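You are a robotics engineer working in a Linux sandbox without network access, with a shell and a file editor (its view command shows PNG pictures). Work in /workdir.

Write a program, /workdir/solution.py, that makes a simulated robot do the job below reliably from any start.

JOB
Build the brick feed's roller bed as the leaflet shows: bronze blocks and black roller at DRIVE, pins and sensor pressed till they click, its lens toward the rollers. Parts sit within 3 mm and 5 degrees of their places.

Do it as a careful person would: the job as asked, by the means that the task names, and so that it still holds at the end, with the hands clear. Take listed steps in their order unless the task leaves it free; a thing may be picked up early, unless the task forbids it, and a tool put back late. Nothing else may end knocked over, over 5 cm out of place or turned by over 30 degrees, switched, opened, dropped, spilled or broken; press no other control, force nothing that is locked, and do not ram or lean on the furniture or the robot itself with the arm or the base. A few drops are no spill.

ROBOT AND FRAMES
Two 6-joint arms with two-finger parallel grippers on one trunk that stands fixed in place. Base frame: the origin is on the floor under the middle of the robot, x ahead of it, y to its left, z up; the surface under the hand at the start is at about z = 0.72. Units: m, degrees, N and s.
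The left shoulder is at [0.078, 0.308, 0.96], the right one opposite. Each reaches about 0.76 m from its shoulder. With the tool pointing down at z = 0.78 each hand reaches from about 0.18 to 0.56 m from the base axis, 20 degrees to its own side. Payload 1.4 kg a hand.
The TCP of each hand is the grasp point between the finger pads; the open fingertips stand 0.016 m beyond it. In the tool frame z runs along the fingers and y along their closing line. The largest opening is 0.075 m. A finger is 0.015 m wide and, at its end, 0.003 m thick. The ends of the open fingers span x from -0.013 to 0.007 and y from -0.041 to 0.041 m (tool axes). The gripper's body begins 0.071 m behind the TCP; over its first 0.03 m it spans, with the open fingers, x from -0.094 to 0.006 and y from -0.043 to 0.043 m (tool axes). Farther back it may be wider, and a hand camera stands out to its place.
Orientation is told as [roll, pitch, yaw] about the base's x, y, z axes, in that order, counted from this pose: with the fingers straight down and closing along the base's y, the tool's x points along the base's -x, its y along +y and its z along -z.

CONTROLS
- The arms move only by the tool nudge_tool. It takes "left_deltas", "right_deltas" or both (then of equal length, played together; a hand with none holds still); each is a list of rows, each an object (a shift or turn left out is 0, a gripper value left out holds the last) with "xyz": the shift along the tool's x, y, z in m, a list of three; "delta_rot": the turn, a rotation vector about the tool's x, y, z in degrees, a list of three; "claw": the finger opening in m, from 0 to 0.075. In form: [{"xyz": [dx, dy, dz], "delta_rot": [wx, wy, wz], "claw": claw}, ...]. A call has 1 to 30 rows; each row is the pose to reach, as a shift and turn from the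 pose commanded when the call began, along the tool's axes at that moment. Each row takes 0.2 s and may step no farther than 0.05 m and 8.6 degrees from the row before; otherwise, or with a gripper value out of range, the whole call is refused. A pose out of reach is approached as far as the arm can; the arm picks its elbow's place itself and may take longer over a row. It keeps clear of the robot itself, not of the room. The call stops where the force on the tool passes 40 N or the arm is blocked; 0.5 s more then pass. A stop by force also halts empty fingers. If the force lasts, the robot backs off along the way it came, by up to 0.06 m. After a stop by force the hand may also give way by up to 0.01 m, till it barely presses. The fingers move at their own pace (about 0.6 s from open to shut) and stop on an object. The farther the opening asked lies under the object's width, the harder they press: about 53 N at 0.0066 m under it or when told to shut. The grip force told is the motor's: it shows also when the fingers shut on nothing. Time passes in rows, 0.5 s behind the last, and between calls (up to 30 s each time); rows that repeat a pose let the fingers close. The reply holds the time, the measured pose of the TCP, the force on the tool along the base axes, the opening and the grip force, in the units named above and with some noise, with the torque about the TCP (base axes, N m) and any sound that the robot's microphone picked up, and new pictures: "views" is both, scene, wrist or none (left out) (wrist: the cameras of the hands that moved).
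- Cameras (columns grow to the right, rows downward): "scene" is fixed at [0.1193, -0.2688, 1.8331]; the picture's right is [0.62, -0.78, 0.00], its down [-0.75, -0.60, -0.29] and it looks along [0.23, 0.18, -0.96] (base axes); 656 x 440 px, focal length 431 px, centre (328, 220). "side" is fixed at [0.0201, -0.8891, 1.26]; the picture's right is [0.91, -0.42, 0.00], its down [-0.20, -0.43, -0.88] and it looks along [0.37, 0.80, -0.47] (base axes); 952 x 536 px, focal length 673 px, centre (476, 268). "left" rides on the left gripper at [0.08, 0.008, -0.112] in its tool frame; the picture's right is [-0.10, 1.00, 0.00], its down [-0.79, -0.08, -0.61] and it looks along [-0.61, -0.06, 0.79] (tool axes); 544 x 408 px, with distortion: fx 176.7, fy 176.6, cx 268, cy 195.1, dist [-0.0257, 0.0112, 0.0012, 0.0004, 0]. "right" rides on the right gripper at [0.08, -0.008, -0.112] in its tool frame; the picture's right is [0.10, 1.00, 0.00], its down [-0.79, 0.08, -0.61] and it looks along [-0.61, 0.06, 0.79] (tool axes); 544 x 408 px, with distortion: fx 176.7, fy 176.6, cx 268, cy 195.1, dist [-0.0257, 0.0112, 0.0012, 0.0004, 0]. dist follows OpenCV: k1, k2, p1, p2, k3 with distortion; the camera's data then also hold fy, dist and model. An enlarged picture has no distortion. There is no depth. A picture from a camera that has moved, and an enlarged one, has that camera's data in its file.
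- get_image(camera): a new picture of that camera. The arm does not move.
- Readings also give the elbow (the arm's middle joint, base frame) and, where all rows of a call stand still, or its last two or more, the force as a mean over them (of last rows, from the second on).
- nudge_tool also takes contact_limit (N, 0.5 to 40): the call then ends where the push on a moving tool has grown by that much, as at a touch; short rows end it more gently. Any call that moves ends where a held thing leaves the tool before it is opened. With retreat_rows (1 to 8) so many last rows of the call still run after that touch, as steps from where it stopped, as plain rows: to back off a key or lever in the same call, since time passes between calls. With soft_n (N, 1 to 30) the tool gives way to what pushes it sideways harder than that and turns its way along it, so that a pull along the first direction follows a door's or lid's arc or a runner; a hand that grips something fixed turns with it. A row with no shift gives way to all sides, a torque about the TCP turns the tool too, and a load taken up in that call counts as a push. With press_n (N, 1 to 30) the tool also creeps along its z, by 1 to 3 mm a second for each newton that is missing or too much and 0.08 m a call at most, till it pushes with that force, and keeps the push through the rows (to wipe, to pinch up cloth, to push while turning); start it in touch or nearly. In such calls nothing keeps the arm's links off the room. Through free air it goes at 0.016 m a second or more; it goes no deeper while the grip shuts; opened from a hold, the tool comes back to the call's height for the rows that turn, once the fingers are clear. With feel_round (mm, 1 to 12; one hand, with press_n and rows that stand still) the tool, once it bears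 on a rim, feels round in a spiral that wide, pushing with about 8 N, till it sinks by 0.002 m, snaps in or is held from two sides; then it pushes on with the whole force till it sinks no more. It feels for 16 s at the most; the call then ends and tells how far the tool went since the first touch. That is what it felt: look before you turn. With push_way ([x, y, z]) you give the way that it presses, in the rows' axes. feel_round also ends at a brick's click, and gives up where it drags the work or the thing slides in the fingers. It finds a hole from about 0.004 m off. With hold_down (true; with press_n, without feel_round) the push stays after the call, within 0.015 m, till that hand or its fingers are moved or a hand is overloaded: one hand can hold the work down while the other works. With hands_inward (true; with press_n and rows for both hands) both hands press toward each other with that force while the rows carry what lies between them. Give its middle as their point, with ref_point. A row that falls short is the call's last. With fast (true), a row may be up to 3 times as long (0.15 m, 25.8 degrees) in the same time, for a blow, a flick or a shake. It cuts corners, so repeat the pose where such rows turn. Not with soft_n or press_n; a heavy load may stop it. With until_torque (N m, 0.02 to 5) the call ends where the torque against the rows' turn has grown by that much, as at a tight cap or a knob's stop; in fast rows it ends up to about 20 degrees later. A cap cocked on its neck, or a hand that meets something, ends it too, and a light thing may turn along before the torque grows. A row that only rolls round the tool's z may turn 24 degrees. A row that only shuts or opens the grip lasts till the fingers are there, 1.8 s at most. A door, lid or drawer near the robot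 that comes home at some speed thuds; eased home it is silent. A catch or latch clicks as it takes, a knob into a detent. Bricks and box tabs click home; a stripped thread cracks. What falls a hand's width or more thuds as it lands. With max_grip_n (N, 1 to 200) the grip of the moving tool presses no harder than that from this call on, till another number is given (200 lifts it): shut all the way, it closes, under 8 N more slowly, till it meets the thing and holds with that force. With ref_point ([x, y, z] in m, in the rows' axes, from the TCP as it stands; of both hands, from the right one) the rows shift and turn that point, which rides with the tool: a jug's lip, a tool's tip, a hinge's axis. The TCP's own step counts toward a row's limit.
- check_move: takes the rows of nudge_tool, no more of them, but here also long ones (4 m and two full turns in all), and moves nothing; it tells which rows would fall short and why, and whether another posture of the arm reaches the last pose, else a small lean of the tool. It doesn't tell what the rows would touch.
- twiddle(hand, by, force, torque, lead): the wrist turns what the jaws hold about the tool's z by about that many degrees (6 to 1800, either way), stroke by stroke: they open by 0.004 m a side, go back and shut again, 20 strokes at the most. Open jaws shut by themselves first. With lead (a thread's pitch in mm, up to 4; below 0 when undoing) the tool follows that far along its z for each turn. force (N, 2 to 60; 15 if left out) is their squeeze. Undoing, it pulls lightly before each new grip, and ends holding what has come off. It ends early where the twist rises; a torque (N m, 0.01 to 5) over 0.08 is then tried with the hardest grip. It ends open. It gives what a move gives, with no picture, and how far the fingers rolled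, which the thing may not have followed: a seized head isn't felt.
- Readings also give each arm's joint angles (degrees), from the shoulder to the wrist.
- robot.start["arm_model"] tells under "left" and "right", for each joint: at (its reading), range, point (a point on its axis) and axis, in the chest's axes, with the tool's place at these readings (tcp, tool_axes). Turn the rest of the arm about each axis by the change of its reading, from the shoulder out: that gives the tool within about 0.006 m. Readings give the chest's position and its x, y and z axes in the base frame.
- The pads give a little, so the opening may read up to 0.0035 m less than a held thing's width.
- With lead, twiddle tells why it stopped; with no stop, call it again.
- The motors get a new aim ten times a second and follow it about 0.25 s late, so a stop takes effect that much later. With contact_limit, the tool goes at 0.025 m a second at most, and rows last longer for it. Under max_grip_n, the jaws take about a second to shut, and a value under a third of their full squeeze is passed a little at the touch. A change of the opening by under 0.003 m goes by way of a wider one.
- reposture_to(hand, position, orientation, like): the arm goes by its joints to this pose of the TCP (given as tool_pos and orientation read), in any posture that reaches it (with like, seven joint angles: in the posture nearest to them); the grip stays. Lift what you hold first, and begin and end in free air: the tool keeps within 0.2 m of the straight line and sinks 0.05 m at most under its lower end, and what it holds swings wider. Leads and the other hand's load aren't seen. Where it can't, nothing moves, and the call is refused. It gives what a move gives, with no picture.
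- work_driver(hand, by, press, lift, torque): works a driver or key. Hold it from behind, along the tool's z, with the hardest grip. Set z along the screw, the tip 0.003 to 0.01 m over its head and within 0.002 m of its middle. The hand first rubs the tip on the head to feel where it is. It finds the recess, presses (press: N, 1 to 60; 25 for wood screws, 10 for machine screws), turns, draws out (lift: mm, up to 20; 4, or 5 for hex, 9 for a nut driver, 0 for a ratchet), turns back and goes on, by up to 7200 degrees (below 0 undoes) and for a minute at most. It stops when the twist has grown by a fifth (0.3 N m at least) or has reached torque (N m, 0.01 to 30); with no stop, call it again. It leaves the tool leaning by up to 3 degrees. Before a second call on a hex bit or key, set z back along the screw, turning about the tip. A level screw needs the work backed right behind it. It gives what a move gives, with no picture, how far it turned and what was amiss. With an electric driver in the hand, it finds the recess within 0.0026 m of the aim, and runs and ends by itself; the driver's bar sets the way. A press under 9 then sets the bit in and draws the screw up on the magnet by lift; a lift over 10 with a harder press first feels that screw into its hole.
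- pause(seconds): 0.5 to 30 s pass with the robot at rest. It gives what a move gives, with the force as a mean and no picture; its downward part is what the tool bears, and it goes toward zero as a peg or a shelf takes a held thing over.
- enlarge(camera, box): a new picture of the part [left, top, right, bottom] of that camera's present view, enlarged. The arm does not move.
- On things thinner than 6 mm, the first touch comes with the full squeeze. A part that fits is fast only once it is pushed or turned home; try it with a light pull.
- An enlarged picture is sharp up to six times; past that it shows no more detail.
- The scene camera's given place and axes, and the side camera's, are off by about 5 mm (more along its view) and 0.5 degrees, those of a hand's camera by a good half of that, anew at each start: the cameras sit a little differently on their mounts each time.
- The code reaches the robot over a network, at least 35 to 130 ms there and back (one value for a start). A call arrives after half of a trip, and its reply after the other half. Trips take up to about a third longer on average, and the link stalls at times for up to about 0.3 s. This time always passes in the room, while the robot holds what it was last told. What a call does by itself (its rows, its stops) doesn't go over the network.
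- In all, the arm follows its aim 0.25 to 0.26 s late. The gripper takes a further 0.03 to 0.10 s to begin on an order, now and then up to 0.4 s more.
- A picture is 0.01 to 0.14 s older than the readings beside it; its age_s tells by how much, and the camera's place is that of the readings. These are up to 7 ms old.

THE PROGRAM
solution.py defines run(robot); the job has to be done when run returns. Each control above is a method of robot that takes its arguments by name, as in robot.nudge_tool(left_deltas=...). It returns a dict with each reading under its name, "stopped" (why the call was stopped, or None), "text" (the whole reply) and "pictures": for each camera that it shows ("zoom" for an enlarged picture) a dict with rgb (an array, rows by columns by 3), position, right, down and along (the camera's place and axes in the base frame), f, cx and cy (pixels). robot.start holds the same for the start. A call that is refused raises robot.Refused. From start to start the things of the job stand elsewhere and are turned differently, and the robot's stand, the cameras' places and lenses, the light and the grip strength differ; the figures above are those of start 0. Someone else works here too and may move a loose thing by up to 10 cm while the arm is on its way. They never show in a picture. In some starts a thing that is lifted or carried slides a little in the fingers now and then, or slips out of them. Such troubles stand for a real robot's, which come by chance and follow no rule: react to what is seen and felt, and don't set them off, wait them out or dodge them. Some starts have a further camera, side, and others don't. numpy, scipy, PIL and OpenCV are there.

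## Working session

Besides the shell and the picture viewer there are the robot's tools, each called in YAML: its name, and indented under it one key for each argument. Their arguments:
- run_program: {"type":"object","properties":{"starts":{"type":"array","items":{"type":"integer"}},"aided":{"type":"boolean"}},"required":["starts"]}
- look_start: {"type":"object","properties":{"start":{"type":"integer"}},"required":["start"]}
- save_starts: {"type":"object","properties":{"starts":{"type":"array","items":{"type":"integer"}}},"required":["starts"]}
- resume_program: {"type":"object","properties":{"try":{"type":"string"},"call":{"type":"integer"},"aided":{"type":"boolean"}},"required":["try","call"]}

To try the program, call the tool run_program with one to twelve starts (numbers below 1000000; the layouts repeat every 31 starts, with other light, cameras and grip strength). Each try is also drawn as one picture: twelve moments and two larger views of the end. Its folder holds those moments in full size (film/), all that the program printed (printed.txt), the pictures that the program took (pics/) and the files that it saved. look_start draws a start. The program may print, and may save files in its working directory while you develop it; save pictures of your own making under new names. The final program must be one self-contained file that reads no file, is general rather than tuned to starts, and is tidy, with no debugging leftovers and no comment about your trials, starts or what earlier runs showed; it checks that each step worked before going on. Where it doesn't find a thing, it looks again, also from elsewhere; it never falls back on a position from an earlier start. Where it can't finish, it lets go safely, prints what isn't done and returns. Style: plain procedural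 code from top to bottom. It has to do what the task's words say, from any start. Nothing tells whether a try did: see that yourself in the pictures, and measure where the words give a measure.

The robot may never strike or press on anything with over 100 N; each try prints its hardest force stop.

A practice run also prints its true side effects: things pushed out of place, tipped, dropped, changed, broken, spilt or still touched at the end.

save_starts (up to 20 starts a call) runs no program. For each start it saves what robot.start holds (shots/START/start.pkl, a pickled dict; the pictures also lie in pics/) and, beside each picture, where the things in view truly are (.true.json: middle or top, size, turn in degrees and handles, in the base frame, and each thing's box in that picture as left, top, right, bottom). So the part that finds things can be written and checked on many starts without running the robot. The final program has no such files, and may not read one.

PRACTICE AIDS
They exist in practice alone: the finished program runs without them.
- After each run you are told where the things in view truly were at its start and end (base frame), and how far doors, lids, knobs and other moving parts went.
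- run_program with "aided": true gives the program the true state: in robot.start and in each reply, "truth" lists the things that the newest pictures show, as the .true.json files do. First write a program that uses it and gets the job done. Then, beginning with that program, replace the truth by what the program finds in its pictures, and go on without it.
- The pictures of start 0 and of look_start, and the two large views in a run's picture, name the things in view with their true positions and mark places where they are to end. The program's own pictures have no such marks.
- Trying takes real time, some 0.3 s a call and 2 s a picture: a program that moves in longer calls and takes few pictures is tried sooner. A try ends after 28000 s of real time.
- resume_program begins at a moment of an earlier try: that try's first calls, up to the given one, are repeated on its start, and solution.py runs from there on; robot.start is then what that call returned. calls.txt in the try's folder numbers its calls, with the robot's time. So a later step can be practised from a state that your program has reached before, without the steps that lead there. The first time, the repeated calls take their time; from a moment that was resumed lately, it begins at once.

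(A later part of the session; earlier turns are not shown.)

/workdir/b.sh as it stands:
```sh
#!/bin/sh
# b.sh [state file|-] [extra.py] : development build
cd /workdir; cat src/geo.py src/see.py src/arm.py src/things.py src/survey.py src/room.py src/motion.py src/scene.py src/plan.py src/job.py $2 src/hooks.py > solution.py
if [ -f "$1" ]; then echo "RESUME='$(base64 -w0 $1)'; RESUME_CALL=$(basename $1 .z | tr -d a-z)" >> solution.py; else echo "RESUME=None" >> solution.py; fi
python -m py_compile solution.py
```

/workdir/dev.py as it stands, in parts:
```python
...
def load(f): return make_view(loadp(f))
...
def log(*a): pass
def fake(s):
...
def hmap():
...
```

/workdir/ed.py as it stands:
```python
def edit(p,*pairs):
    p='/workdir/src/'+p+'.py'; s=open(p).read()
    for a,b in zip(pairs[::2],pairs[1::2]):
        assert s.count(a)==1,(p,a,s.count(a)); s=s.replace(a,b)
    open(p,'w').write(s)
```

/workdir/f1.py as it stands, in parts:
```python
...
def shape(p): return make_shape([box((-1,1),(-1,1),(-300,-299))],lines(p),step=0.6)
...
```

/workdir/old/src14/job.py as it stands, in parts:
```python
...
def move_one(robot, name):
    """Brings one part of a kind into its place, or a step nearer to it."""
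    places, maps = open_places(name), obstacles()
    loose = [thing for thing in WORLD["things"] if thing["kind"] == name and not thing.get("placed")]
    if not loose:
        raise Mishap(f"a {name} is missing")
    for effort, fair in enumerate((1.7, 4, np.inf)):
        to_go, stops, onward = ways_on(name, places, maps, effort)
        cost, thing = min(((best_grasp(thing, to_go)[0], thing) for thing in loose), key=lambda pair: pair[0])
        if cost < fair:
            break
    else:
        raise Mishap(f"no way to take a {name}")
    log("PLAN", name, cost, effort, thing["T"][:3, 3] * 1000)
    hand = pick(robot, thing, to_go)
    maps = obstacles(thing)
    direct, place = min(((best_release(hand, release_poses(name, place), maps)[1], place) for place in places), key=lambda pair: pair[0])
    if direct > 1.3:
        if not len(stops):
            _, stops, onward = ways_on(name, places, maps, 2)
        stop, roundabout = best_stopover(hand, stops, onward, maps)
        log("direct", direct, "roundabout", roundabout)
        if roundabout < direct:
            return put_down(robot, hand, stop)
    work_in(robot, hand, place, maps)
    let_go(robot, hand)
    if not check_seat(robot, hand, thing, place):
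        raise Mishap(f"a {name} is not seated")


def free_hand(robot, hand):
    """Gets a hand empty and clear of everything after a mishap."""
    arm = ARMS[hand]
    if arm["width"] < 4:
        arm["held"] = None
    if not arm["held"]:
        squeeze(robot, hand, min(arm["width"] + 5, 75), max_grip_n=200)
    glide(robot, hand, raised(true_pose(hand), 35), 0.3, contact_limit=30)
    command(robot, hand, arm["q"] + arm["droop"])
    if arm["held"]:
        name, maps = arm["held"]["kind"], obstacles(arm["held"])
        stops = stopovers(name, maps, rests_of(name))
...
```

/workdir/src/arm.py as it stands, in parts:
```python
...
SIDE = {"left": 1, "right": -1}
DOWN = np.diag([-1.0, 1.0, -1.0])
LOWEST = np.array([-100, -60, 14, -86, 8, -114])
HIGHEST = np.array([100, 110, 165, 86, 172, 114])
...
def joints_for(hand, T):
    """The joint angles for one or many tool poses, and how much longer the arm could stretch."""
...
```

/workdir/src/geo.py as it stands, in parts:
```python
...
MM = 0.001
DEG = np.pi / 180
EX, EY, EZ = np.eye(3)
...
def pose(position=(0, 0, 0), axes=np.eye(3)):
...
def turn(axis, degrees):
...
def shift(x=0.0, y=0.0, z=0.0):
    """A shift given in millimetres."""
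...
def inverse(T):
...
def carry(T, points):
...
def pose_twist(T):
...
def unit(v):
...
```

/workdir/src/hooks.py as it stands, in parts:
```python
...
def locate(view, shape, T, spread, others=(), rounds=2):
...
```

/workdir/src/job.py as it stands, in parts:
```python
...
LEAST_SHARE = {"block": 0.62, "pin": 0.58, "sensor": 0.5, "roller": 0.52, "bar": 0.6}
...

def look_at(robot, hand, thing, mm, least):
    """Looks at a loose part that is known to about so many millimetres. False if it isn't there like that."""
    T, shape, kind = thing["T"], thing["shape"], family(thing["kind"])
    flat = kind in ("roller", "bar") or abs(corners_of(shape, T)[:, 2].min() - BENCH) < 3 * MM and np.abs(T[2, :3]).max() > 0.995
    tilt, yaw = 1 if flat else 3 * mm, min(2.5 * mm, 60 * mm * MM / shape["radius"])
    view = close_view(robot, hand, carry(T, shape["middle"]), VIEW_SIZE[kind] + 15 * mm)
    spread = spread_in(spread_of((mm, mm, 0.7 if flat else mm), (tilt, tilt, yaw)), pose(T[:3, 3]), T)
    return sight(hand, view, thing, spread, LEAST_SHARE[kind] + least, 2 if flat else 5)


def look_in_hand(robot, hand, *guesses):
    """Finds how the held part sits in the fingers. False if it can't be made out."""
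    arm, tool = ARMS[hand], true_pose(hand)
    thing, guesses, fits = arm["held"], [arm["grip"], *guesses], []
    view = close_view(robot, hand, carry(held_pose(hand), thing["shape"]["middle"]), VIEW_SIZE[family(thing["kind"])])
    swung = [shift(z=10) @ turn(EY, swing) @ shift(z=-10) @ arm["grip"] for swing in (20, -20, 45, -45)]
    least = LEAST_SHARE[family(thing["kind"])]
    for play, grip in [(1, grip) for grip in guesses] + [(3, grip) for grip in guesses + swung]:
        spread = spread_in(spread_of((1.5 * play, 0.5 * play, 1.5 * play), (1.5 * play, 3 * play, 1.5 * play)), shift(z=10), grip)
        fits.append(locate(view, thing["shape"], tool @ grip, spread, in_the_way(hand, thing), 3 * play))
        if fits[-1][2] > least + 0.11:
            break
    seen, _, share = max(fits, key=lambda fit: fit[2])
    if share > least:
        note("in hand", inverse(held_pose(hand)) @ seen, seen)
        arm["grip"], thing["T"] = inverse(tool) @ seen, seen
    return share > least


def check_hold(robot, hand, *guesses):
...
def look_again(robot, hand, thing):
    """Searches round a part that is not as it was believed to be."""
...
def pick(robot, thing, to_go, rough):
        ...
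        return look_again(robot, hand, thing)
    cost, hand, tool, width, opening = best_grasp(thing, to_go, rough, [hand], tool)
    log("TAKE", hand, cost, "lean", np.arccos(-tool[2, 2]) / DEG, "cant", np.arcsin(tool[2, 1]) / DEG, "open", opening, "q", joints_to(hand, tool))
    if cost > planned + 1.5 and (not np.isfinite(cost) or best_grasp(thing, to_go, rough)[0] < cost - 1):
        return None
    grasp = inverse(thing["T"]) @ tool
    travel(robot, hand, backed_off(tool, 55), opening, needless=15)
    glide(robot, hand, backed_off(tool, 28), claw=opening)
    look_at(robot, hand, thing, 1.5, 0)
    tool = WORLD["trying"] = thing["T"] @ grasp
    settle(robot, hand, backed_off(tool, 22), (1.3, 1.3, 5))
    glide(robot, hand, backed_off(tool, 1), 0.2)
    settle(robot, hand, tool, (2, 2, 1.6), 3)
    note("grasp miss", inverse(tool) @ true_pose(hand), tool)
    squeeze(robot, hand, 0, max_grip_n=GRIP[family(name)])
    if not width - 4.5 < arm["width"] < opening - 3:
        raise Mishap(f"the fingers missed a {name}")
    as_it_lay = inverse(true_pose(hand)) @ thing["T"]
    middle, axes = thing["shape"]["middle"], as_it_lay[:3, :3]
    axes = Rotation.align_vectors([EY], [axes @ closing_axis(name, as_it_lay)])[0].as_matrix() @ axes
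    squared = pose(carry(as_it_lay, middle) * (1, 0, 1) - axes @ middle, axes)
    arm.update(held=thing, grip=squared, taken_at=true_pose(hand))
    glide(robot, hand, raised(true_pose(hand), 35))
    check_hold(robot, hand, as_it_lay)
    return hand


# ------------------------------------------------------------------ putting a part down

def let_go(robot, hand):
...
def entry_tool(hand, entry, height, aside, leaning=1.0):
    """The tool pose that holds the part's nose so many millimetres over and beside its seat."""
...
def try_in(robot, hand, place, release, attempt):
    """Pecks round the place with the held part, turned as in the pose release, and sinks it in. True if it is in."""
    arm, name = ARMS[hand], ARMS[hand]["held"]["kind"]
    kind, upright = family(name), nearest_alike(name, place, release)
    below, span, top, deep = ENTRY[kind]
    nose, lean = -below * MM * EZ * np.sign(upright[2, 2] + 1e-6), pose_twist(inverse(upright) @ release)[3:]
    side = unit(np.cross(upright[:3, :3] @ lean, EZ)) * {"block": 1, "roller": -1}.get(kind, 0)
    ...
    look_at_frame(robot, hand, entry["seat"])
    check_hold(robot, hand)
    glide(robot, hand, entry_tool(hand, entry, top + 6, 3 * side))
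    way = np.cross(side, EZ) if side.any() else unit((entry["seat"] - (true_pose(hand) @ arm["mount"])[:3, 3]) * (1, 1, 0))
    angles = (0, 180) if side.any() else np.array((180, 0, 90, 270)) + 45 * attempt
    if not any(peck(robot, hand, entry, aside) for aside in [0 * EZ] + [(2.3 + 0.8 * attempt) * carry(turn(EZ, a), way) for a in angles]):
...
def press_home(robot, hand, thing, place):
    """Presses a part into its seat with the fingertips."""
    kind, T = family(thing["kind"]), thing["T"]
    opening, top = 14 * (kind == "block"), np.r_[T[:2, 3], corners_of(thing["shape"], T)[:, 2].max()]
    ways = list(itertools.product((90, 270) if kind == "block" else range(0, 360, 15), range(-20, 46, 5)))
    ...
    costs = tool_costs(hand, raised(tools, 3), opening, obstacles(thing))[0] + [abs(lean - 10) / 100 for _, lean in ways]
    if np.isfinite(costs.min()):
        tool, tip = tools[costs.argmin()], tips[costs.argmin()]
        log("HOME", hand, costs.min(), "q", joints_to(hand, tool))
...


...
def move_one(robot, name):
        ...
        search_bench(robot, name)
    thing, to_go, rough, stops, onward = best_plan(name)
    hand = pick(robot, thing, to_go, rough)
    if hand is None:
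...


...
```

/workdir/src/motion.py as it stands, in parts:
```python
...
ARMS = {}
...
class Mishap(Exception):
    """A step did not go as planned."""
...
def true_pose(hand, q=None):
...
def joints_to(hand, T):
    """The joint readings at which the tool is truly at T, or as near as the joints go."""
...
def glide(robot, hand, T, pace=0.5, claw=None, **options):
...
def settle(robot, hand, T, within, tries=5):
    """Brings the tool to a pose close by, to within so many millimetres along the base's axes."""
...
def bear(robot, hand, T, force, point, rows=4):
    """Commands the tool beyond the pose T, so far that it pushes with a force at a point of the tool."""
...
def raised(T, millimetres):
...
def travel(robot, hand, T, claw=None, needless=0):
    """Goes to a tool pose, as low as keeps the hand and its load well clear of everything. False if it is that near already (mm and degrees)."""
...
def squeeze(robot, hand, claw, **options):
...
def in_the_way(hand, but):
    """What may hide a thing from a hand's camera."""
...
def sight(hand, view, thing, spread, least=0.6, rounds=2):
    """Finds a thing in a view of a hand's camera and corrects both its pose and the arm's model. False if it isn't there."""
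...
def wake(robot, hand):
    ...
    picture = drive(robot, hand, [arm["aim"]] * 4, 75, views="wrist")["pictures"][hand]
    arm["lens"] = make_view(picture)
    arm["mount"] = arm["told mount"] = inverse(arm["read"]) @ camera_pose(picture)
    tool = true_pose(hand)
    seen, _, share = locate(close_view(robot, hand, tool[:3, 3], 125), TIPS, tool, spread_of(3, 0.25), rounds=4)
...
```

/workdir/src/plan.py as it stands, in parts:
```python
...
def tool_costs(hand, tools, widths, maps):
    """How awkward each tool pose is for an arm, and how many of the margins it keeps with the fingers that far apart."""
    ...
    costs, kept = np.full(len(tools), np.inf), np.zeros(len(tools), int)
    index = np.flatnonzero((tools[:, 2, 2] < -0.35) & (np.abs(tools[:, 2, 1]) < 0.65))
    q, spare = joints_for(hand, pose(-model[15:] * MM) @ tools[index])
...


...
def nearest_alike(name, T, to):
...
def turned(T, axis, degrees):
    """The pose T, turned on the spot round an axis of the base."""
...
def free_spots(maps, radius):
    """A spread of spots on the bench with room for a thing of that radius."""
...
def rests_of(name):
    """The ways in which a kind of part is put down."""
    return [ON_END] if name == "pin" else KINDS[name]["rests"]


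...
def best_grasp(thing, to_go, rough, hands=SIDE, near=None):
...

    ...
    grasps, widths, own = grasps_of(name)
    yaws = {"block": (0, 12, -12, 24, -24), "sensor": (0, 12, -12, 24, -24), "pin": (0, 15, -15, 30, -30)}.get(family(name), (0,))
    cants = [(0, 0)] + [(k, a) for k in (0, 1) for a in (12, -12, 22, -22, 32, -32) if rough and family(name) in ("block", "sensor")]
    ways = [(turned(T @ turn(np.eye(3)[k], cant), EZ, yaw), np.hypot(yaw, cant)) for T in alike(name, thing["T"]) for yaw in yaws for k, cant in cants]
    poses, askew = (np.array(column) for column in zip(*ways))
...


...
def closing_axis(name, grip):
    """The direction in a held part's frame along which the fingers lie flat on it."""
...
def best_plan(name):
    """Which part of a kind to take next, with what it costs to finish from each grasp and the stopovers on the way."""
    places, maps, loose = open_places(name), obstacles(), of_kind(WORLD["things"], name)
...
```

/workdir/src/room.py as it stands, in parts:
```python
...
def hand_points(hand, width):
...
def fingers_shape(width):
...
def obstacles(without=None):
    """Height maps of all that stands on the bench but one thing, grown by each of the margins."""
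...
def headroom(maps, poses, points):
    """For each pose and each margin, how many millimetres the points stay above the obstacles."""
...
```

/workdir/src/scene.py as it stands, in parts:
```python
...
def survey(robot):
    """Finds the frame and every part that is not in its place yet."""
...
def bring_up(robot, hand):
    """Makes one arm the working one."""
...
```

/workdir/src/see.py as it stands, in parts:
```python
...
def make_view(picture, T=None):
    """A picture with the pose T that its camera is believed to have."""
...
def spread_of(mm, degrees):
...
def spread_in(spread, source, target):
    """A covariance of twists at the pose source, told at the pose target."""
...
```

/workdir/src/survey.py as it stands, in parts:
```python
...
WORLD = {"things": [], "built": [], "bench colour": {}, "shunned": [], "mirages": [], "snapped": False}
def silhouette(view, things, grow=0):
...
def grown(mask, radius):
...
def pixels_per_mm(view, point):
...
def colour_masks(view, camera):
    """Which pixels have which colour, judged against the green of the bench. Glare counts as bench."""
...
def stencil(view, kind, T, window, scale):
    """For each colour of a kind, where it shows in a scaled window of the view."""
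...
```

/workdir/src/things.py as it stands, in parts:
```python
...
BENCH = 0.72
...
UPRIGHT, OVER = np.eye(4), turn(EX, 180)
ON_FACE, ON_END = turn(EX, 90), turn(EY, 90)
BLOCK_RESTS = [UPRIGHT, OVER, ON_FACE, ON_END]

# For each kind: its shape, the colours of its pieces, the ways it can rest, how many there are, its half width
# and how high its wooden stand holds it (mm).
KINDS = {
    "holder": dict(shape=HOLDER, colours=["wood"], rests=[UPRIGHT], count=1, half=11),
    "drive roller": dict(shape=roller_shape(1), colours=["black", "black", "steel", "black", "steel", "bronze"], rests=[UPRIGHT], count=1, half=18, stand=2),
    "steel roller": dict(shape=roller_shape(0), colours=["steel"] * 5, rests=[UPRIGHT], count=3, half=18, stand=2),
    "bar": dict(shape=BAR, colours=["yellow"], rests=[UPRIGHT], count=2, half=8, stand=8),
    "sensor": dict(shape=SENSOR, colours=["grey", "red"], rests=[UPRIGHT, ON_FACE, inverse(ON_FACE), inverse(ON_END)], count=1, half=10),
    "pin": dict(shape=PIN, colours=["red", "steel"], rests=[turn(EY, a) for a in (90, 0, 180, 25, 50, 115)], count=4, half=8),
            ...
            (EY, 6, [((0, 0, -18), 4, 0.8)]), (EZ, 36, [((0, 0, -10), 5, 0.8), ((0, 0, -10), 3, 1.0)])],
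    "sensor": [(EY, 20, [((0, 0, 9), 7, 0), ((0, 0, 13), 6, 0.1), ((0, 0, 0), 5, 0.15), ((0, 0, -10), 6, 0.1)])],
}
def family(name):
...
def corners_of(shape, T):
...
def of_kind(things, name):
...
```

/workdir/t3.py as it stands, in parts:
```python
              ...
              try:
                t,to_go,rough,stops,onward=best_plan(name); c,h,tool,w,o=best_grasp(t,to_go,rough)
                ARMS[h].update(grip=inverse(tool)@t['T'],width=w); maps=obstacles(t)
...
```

View /workdir/x.png

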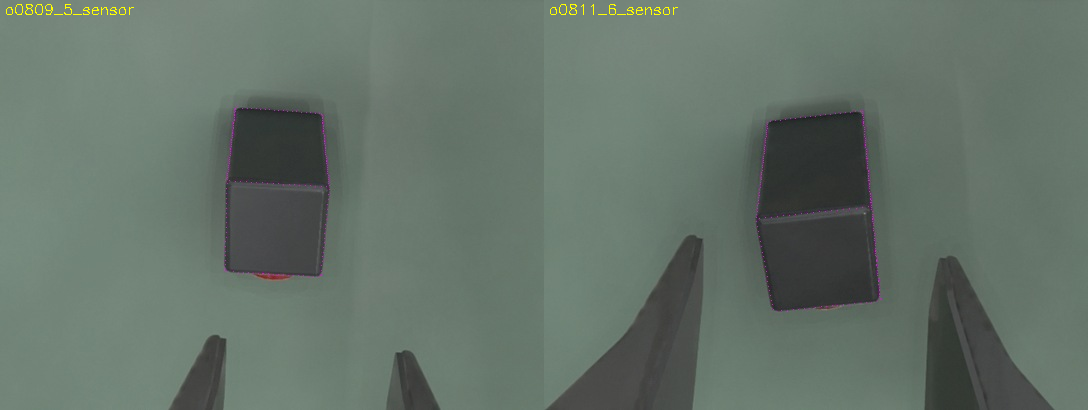

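```bash
cd /workdir && export OMP_NUM_THREADS=1 && python - <<'EOF'
from ed import edit
edit('things','rests=[UPRIGHT, ON_FACE, inverse(ON_FACE), inverse(ON_END)], count=1, half=10)','rests=SENSOR_RESTS, count=1, half=10)',
'BLOCK_RESTS = [UPRIGHT, OVER, ON_FACE, ON_END]\n','BLOCK_RESTS = [UPRIGHT, OVER, ON_FACE, ON_END]\nSENSOR_RESTS = [UPRIGHT, ON_FACE, inverse(ON_FACE), inverse(ON_END), OVER, turn(EY, 83)]\n',
'((0, 0, 0), 5, 0.15), ((0, 0, -10), 6, 0.1)])],','((0, 0, 0), 5, 0.15), ((0, 0, -10), 6, 0.1)]),\n               (EX, 20, [((0, 0, -10), 6, 0.2), ((0, 0, -14), 5, 0.3)]), (EX, 23, [((1.5, 0, 9.5), 6, 0.6)])],')
edit('plan','return [ON_END] if name == "pin" else KINDS[name]["rests"]','return [ON_END] if name == "pin" else KINDS[name]["rests"][:4]',
'''    yaws = {"block": (0, 12, -12, 24, -24), "sensor": (0, 12, -12, 24, -24), "pin": (0, 15, -15, 30, -30)}.get(family(name), (0,))
    cants = [(0, 0)] + [(k, a) for k in (0, 1) for a in (12, -12, 22, -22, 32, -32) if rough and family(name) in ("block", "sensor")]
''','''    boxy = family(name) in ("block", "sensor")
    yaws = range(-24 - 24 * rough, 25 + 24 * rough, 12) if boxy else (0, 15, -15, 30, -30) if name == "pin" else (0,)
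    cants = [(0, 0)] + [(k, a) for k in (0, 1) for a in (12, -12, 22, -22, 32, -32) if rough and boxy]
''')
edit('job','''def look_at(robot, hand, thing, mm, least):''','''def lens_faced(view, hand, T):
    """The sensor's pose T, or the one like it that has the lens where the view shows red."""
    per_mm = pixels_per_mm(view, T[:3, 3])
    red = grown(colour_masks(view, hand)["red"], 1.2 * per_mm)
    worth = np.where(red, 1.0, -1.0 * ~silhouette(view, [(fingers_shape(ARMS[hand]["width"] - 1.5), true_pose(hand))], per_mm))
    poses = [T @ turn(EZ, a) @ flip for flip in (UPRIGHT, OVER) for a in (0, 90, 180, 270)]
    areas = [(stencil(view, KINDS["sensor"], P, (np.zeros(2), red.shape[::-1]), 1)["red"] * worth).sum() / per_mm ** 2 for P in poses]
    log("lens", np.array(areas))
    return poses[int(np.argmax(areas))] if max(areas) > areas[0] + 8 else T


def look_at(robot, hand, thing, mm, least):''',
'''    return sight(hand, view, thing, spread, LEAST_SHARE[kind] + least, 2 if flat else 5)
''','''    seen = sight(hand, view, thing, spread, LEAST_SHARE[kind] + least, 2 if flat else 5)
    if seen and kind == "sensor":
        thing["T"] = lens_faced(view, hand, thing["T"])
    return seen


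def squared(name, grip):
    """A part's pose in the fingers, turned and centred so that both pads lie flat on it."""
    middle, axes = KINDS[name]["shape"]["middle"], grip[:3, :3]
    axes = Rotation.align_vectors([EY], [axes @ closing_axis(name, grip)])[0].as_matrix() @ axes
    return pose(carry(grip, middle) * (1, 0, 1) - axes @ middle, axes)
''',
'''    for play, grip in [(1, grip) for grip in guesses] + [(3, grip) for grip in guesses + swung]:
        spread = spread_in(spread_of((1.5 * play, 0.5 * play, 1.5 * play), (1.5 * play, 3 * play, 1.5 * play)), shift(z=10), grip)
        fits.append(locate(view, thing["shape"], tool @ grip, spread, in_the_way(hand, thing), 3 * play))
        if fits[-1][2] > least + 0.11:
            break
    seen, _, share = max(fits, key=lambda fit: fit[2])
    if share > least:
''','''    flat = [(1, 0.35, squared(thing["kind"], arm["grip"]))] * int(thing["shape"]["radius"] < 0.05)
    for play, skew, grip in flat + [(1, 1.5, grip) for grip in guesses] + [(3, 4.5, grip) for grip in guesses + swung]:
        spread = spread_in(spread_of((1.5 * play, 0.6 * play, 1.5 * play), (skew, 3 * play, skew)), shift(z=10), grip)
        seen, _, share = locate(view, thing["shape"], tool @ grip, spread, in_the_way(hand, thing), 3 * play)
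        fits.append((share + 0.04 * (skew < 1), seen))
        if share > least + (0.2 if skew < 1 else 0.11):
            break
    share, seen = max(fits, key=lambda fit: fit[0])
    if share > least:
        seen = lens_faced(view, hand, seen) if thing["kind"] == "sensor" else seen
''',
'''    middle, axes = thing["shape"]["middle"], as_it_lay[:3, :3]
    axes = Rotation.align_vectors([EY], [axes @ closing_axis(name, as_it_lay)])[0].as_matrix() @ axes
    squared = pose(carry(as_it_lay, middle) * (1, 0, 1) - axes @ middle, axes)
    arm.update(held=thing, grip=squared, taken_at=true_pose(hand))''','''    arm.update(held=thing, grip=squared(name, as_it_lay), taken_at=true_pose(hand))''',
'''    look_at(robot, hand, thing, 1.5, 0)
    tool = WORLD["trying"] = thing["T"] @ grasp
''','''    look_at(robot, hand, thing, 1.5, 0)
    if pose_twist(inverse(tool) @ thing["T"] @ grasp)[3:] @ pose_twist(inverse(tool) @ thing["T"] @ grasp)[3:] > 1:
        return None
    tool = WORLD["trying"] = thing["T"] @ grasp
'''.replace('pose_twist(inverse(tool) @ thing["T"] @ grasp)[3:] @ pose_twist(inverse(tool) @ thing["T"] @ grasp)[3:] > 1','np.linalg.norm(pose_twist(inverse(tool) @ thing["T"] @ grasp)[3:]) > 40 * DEG'),
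'''    kind, upright = family(name), nearest_alike(name, place, release)
''','''    kind = family(name)
    if kind in ("block", "sensor"):
        place, release = (turned(T, EZ, (0, 2, -2)[attempt]) for T in (place, release))
    upright = nearest_alike(name, place, release)
''',
'''    check_hold(robot, hand)
    glide(robot, hand, entry_tool(hand, entry, top + 6, 3 * side))''','''    check_hold(robot, hand)
    if np.linalg.norm(pose_twist(inverse(true_pose(hand)) @ entry_tool(hand, entry, top, 0))[3:]) > 25 * DEG:
        return False
    glide(robot, hand, entry_tool(hand, entry, top + 6, 3 * side))''')
edit('motion','''    arm["lens"] = make_view(picture)
''','''    arm["lens"] = make_view(picture)
    colour_masks(arm["lens"], hand)
''')
EOF
./b.sh - ; ONLY=nyl python t3.py 11 0 8; python mc.py sensor 2
```

```text
11 (0.55,-0.07) br: ny:.....NO(777,202) dr: st: ba: pi: se: 64s
0 (0.52,-0.17) br: ny:.....3.3lR(58/22) dr: st: ba: pi: se: 50s
8 (0.53,-0.12) br: ny:.....3.6lR(58/22) dr: st: ba: pi: se: 57s
2 sensor 0.676923076923077 0.9230769230769231 0.9538461538461539
```

```bash
cd /workdir && export OMP_NUM_THREADS=1 && cat q8.py | head -30; cat > x.py <<'EOF'
exec(open('dev.py').read())
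fake(11); t=max(of_kind(WORLD['things'],'nylon block'),key=lambda t:t['T'][0,3]); print(t['T'],ARMS['left']['model'][15:])
tr=json.load(open(glob.glob('shots/11/pics/*scene*.true.json')[0])); tr=tr['things'] if isinstance(tr,dict) else tr
print([x for x in tr if x['centre'][0]>0.74])
h=hmap(); cv2.imwrite('x.png',h[:,:900])
# farthest reach of a fingertip at 20 mm over the bench, by lean
for lean in (50,55,60,65,70,75,80):
  for roll in (0,45,90):
    best=0
    for d in np.arange(0.70,0.80,0.001):
        T=pose((0.06+d,0.3,BENCH+0.018))@turn(EY,-lean)@pose(axes=DOWN)@turn(EZ,roll)@shift(z=-16)
        q,sp=joints_for('left',T)
        if sp>0.0005 and (q>LOWEST).all() and (q<HIGHEST).all(): best=d; TT=T; qq=q
    print(lean,roll,best,qq.round(0),'lowest pt',(carry(TT,hand_points('left',30))[:,2].min()-BENCH)*1000)
EOF
python x.py
```

```text
exec(open('dev.py').read())
ims=[]
for s in (0,1,4,8,11):
    fake(s); bl=of_kind(WORLD['things'],'nylon block'); t=max(bl,key=lambda t:t['T'][0,3])
    WORLD['things']=[x for x in WORLD['things'] if 'block' not in x['kind'] or x is t]
    g,w,own=grasps_of('nylon block'); t0=time.time()
    c,h,tool,w,o=best_grasp(t,np.zeros((2,len(g))),True); G=inverse(t['T'])@tool
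    print(s,'%.2f'%c,h,'tip in block',carry(G,(0,0,.016))*1000,'y axis',G[:3,1],'w',w,o,'lean',np.arccos(-tool[2,2])/DEG,'cant',np.arcsin(tool[2,1])/DEG,'q',joints_to(h,tool),'%.0fs'%(time.time()-t0))
    ims.append(hmap()[:330,250:750].copy())
mont(ims,'pics/a.png',3)
[[ 0.77 -0.64 -0.01  0.78]
 [ 0.64  0.77 -0.    0.2 ]
 [ 0.01 -0.    1.    0.73]
 [ 0.    0.    0.    1.  ]] [-15.78  -8.32   0.  ]
[{'name': 'nylon bearing block', 'centre': [0.794, 0.211, 0.733], 'size': [0.03, 0.018, 0.026], 'yaw': -140.0, 'tilt': 0, 'foot_top_z': [0.72, 0.746], 'box': [202, 130, 217, 145]}]
50 0 0.703 [-0. 90. 20. 20. 90. -0.] lowest pt 12.637688898167077
50 45 0.71 [  3.  91.  19.  20.  92. -43.] lowest pt 4.349784445423444
50 90 0.727 [  4.  93.  20.  17.  93. -87.] lowest pt 4.057991135234529
55 0 0.718 [-0. 90. 22. 12. 90. -0.] lowest pt 8.204626772200463
55 45 0.724 [  3.  92.  21.  12.  92. -43.] lowest pt 3.403455273442879
55 90 0.738 [  4.  95.  21.   9.  94. -88.] lowest pt 3.0914327939403075
60 0 0.732 [-0. 92. 22.  6. 90. -0.] lowest pt -7.21657366340589
60 45 0.736 [  3.  93.  22.   4.  93. -43.] lowest pt 2.5682146204659695
60 90 0.747 [  4.  97.  21.   2.  94. -88.] lowest pt 2.2383376511232456
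65 0 0.744 [-0. 95. 19.  0. 90. -0.] lowest pt -22.445860747250414
65 45 0.746 [  3.  95.  22.  -3.  93. -44.] lowest pt 1.8504191721940844
65 90 0.753 [  4.  99.  21.  -5.  94. -88.] lowest pt 1.505198275932984
70 0 0.753 [-0. 98. 19. -7. 90. -0.] lowest pt -37.36733040892981
70 45 0.754 [  3.  99.  20.  -9.  93. -44.] lowest pt -11.810218910526471
70 90 0.757 [  4. 102.  19. -12.  94. -89.] lowest pt -6.065830343036871
75 0 0.759 [ -0.  99.  20. -15.  90.  -0.] lowest pt -51.86742125448929
75 45 0.758 [  3. 100.  22. -17.  93. -44.] lowest pt -25.596837134108654
75 90 0.757 [  4. 104.  21. -20.  94. -89.] lowest pt -13.97210910161306
80 0 0.762 [ -0. 101.  22. -23.  90.  -0.] lowest pt -65.83577883719948
80 45 0.76 [  3. 103.  21. -24.  93. -44.] lowest pt -39.05165710261016
80 90 0.754 [  4. 106.  22. -28.  94. -89.] lowest pt -21.635060804638726
```

View /workdir/x.png

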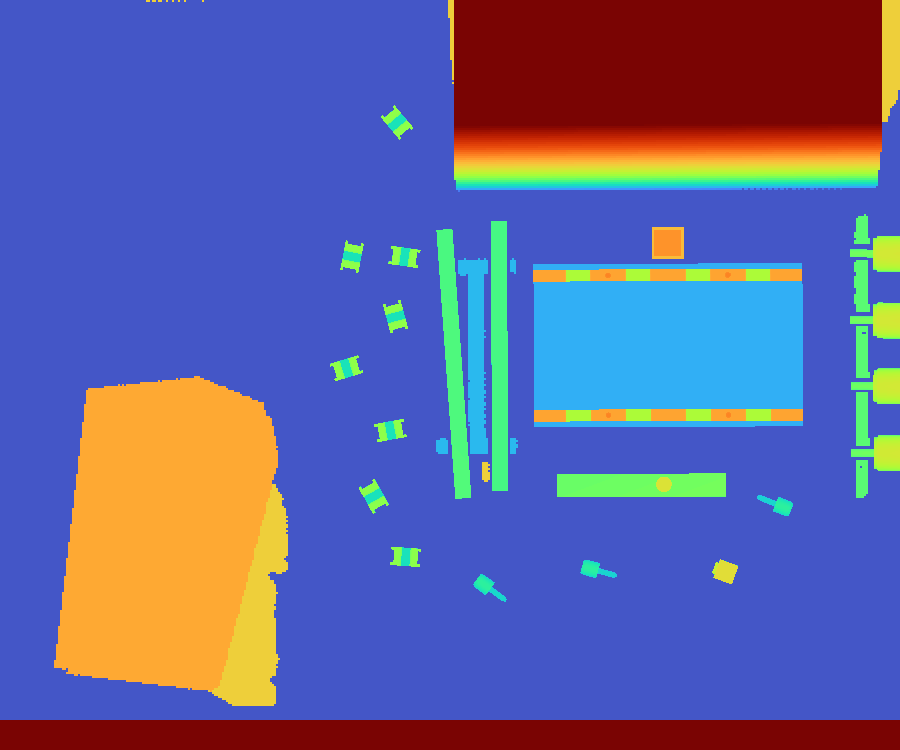

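```bash
cd /workdir && export OMP_NUM_THREADS=1 && python - <<'EOF'
from ed import edit
edit('plan','(np.abs(tools[:, 2, 1]) < 0.65))','(np.abs(tools[:, 2, 1]) < (0.65 if np.any(widths) else 1)))',
'''    """Which part of a kind to take next, with what it costs to finish from each grasp and the stopovers on the way."""''',
'''    """Which part of a kind to take next and at what cost, with what it costs to finish from each grasp and the stopovers on the way."""''',
'''        if cost < fair:
            return thing, to_go, rough, stops, onward
    raise Mishap(f"a {name} can't be reached")
''','''        if cost < fair:
            break
    return thing, cost, to_go, rough, stops, onward


def top_of(thing):
    return np.r_[thing["T"][:2, 3], corners_of(thing["shape"], thing["T"])[:, 2].max()]


def fingertip_poses(at, yaws, leans, rolls=(0,)):
    """Tool poses that set the lowest edge of the fingertips on the origin of a pose, and where that edge is on the tool."""
    tools = np.array([at @ turn(EZ, yaw) @ turn(EY, -lean) @ pose(axes=DOWN) @ turn(EZ, roll) for yaw, lean, roll in itertools.product(yaws, leans, rolls)])
    tips = (np.clip(-4 * tools[:, 2, :3], -1, 1) * (7, 3, 0) + 16 * EZ) * MM
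    tools[:, :3, 3] -= np.einsum("nij,nj->ni", tools[:, :3, :3], tips)
    return tools, tips


def best_drag(thing):
    """The cheapest way to draw a thing toward open bench: (cost, hand, tool pose, fingertip, shift)."""
    maps, options = obstacles(thing), [(np.inf, None, None, None, None)]
    spots = np.array(free_spots(maps, 22) + [(0.35, 0)])
    tools, tips = fingertip_poses(pose(top_of(thing)), range(0, 360, 15), range(0, 70, 5), range(-90, 91, 45))
    for hand in SIDE:
        costs = tool_costs(hand, raised(tools, 2), 0, maps)[0]
        index = np.argsort(costs)[:150]
        for step in (carry(turn(EZ, yaw), 0.035 * EX) for yaw in range(0, 360, 15)):
            if headroom(maps, np.array([raised(pose(step * k / 3) @ thing["T"], 2) for k in (1, 2, 3)]), thing["shape"]["points"])[:, 0].min() > 0:
                whole = costs[index] + tool_costs(hand, pose(step) @ raised(tools[index], 2), 0, maps)[0]
                left = np.linalg.norm(spots - (thing["T"][:3, 3] + step)[:2], axis=1).min()
                options.append((whole.min() + left / 0.01, hand, tools[index[whole.argmin()]], tips[index[whole.argmin()]], step))
    return min(options, key=lambda option: option[0])
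''')
s=open('src/job.py').read()
a=s.index('    kind, T = family(thing["kind"]), thing["T"]\n    opening, top'); b=s.index('    if np.isfinite(costs.min()):\n        tool, tip')
s=s[:a]+'''    kind, top = family(thing["kind"]), top_of(thing)
    opening = 14 * (kind == "block")
    tools, tips = fingertip_poses(pose(top, place[:3, :3] if kind == "block" else np.eye(3)), (90, 270) if kind == "block" else range(0, 360, 15), range(-20, 46, 5))
    costs = tool_costs(hand, raised(tools, 3), opening, obstacles(thing))[0] + np.abs(tools[:, 2, 0] + 0.17) / 2
'''+s[b:]
open('src/job.py','w').write(s)
edit('job','''# ------------------------------------------------------------------ putting a part down
''','''def drag(robot, thing):
    """Draws a part that can't be gripped where it lies toward open bench, under the shut fingertips."""
    cost, hand, tool, tip, step = best_drag(thing)
    if not np.isfinite(cost):
        raise Mishap(f"a {thing['kind']} can't be reached")
    log("DRAG", hand, cost, "lean", np.arccos(-tool[2, 2]) / DEG, "step", step / MM, "q", joints_to(hand, tool))
    bring_up(robot, hand)
    WORLD["shunned"].append(tool)
    for height, mm in ((45, 2.5), (20, 1.5)):
        travel(robot, hand, raised(tool, height), 30, needless=32) or glide(robot, hand, raised(tool, height))
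        before = top_of(thing)
        if not look_at(robot, hand, thing, mm, 0):
            return look_again(robot, hand, thing)
        tool = pose(top_of(thing) - before) @ tool
    glide(robot, hand, raised(tool, 10), claw=0)
    settle(robot, hand, raised(tool, 6), (1.5, 1.5, 3))
    bear(robot, hand, raised(tool, -2), -1.5 * EZ, tip)
    log("drag from", (true_pose(hand)[:3, 3] - tool[:3, 3]) / MM, ARMS[hand]["force"])
    bear(robot, hand, pose(step) @ raised(tool, -2), 1.5 * (unit(step) - EZ), tip, 14)
    log("drag to", (true_pose(hand)[:3, 3] - tool[:3, 3]) / MM, ARMS[hand]["force"])
    glide(robot, hand, raised(true_pose(hand), 40), 0.3)
    squeeze(robot, hand, 45)
    survey(robot)


# ------------------------------------------------------------------ putting a part down
''','''    thing, to_go, rough, stops, onward = best_plan(name)
''','''    thing, cost, to_go, rough, stops, onward = best_plan(name)
    if cost > 9:
        return drag(robot, thing)
''','''        travel(robot, hand, raised(tool, height), 30, needless=32) or glide(robot, hand, raised(tool, height))
''','''        (travel if height > 20 else glide)(robot, hand, raised(tool, height), claw=30)
''')
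s=open('t3.py').read().replace("t,to_go,rough,stops,onward=best_plan(name); c,h","t,c,to_go,rough,stops,onward=best_plan(name)\n                if c>9: print(best_drag(t)); raise Mishap()\n                c,h"); open('t3.py','w').write(s)
EOF
./b.sh - ; ONLY=nyl python t3.py 11
```

```text
(np.float64(28.143008514370706), 'left', array([[-0.11,  0.47,  0.88,  0.77],
       [ 0.76,  0.61, -0.23,  0.2 ],
       [-0.64,  0.64, -0.42,  0.76],
       [ 0.  ,  0.  ,  0.  ,  1.  ]]), array([ 0.01, -0.  ,  0.02]), array([-0.04,  0.  ,  0.  ]))
11 (0.55,-0.07) br: ny:.....NO(777,202) dr: st: ba: pi: se: 53s
```

```bash
cd /workdir && grep -H " end " runs/017_*/log.txt; ls -ld --time-style=full-iso runs/017_*/film.png | cut -c30-
```

```text
runs/017_start14/log.txt:665 end 1742.59
runs/017_start17/log.txt:683 end 1742.32
runs/017_start19/log.txt:930 end 2466.47
runs/017_start2/log.txt:883 end 2279.59
runs/017_start3/log.txt:818 end 1977.48
runs/017_start6/log.txt:1057 end 2518.20
759 1970-01-01 00:00:00.000000000 +0000 runs/017_start14/film.png
843 1970-01-01 00:00:00.000000000 +0000 runs/017_start17/film.png
466 1970-01-01 00:00:00.000000000 +0000 runs/017_start19/film.png
774 1970-01-01 00:00:00.000000000 +0000 runs/017_start2/film.png
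286 1970-01-01 00:00:00.000000000 +0000 runs/017_start3/film.png
814 1970-01-01 00:00:00.000000000 +0000 runs/017_start6/film.png
```

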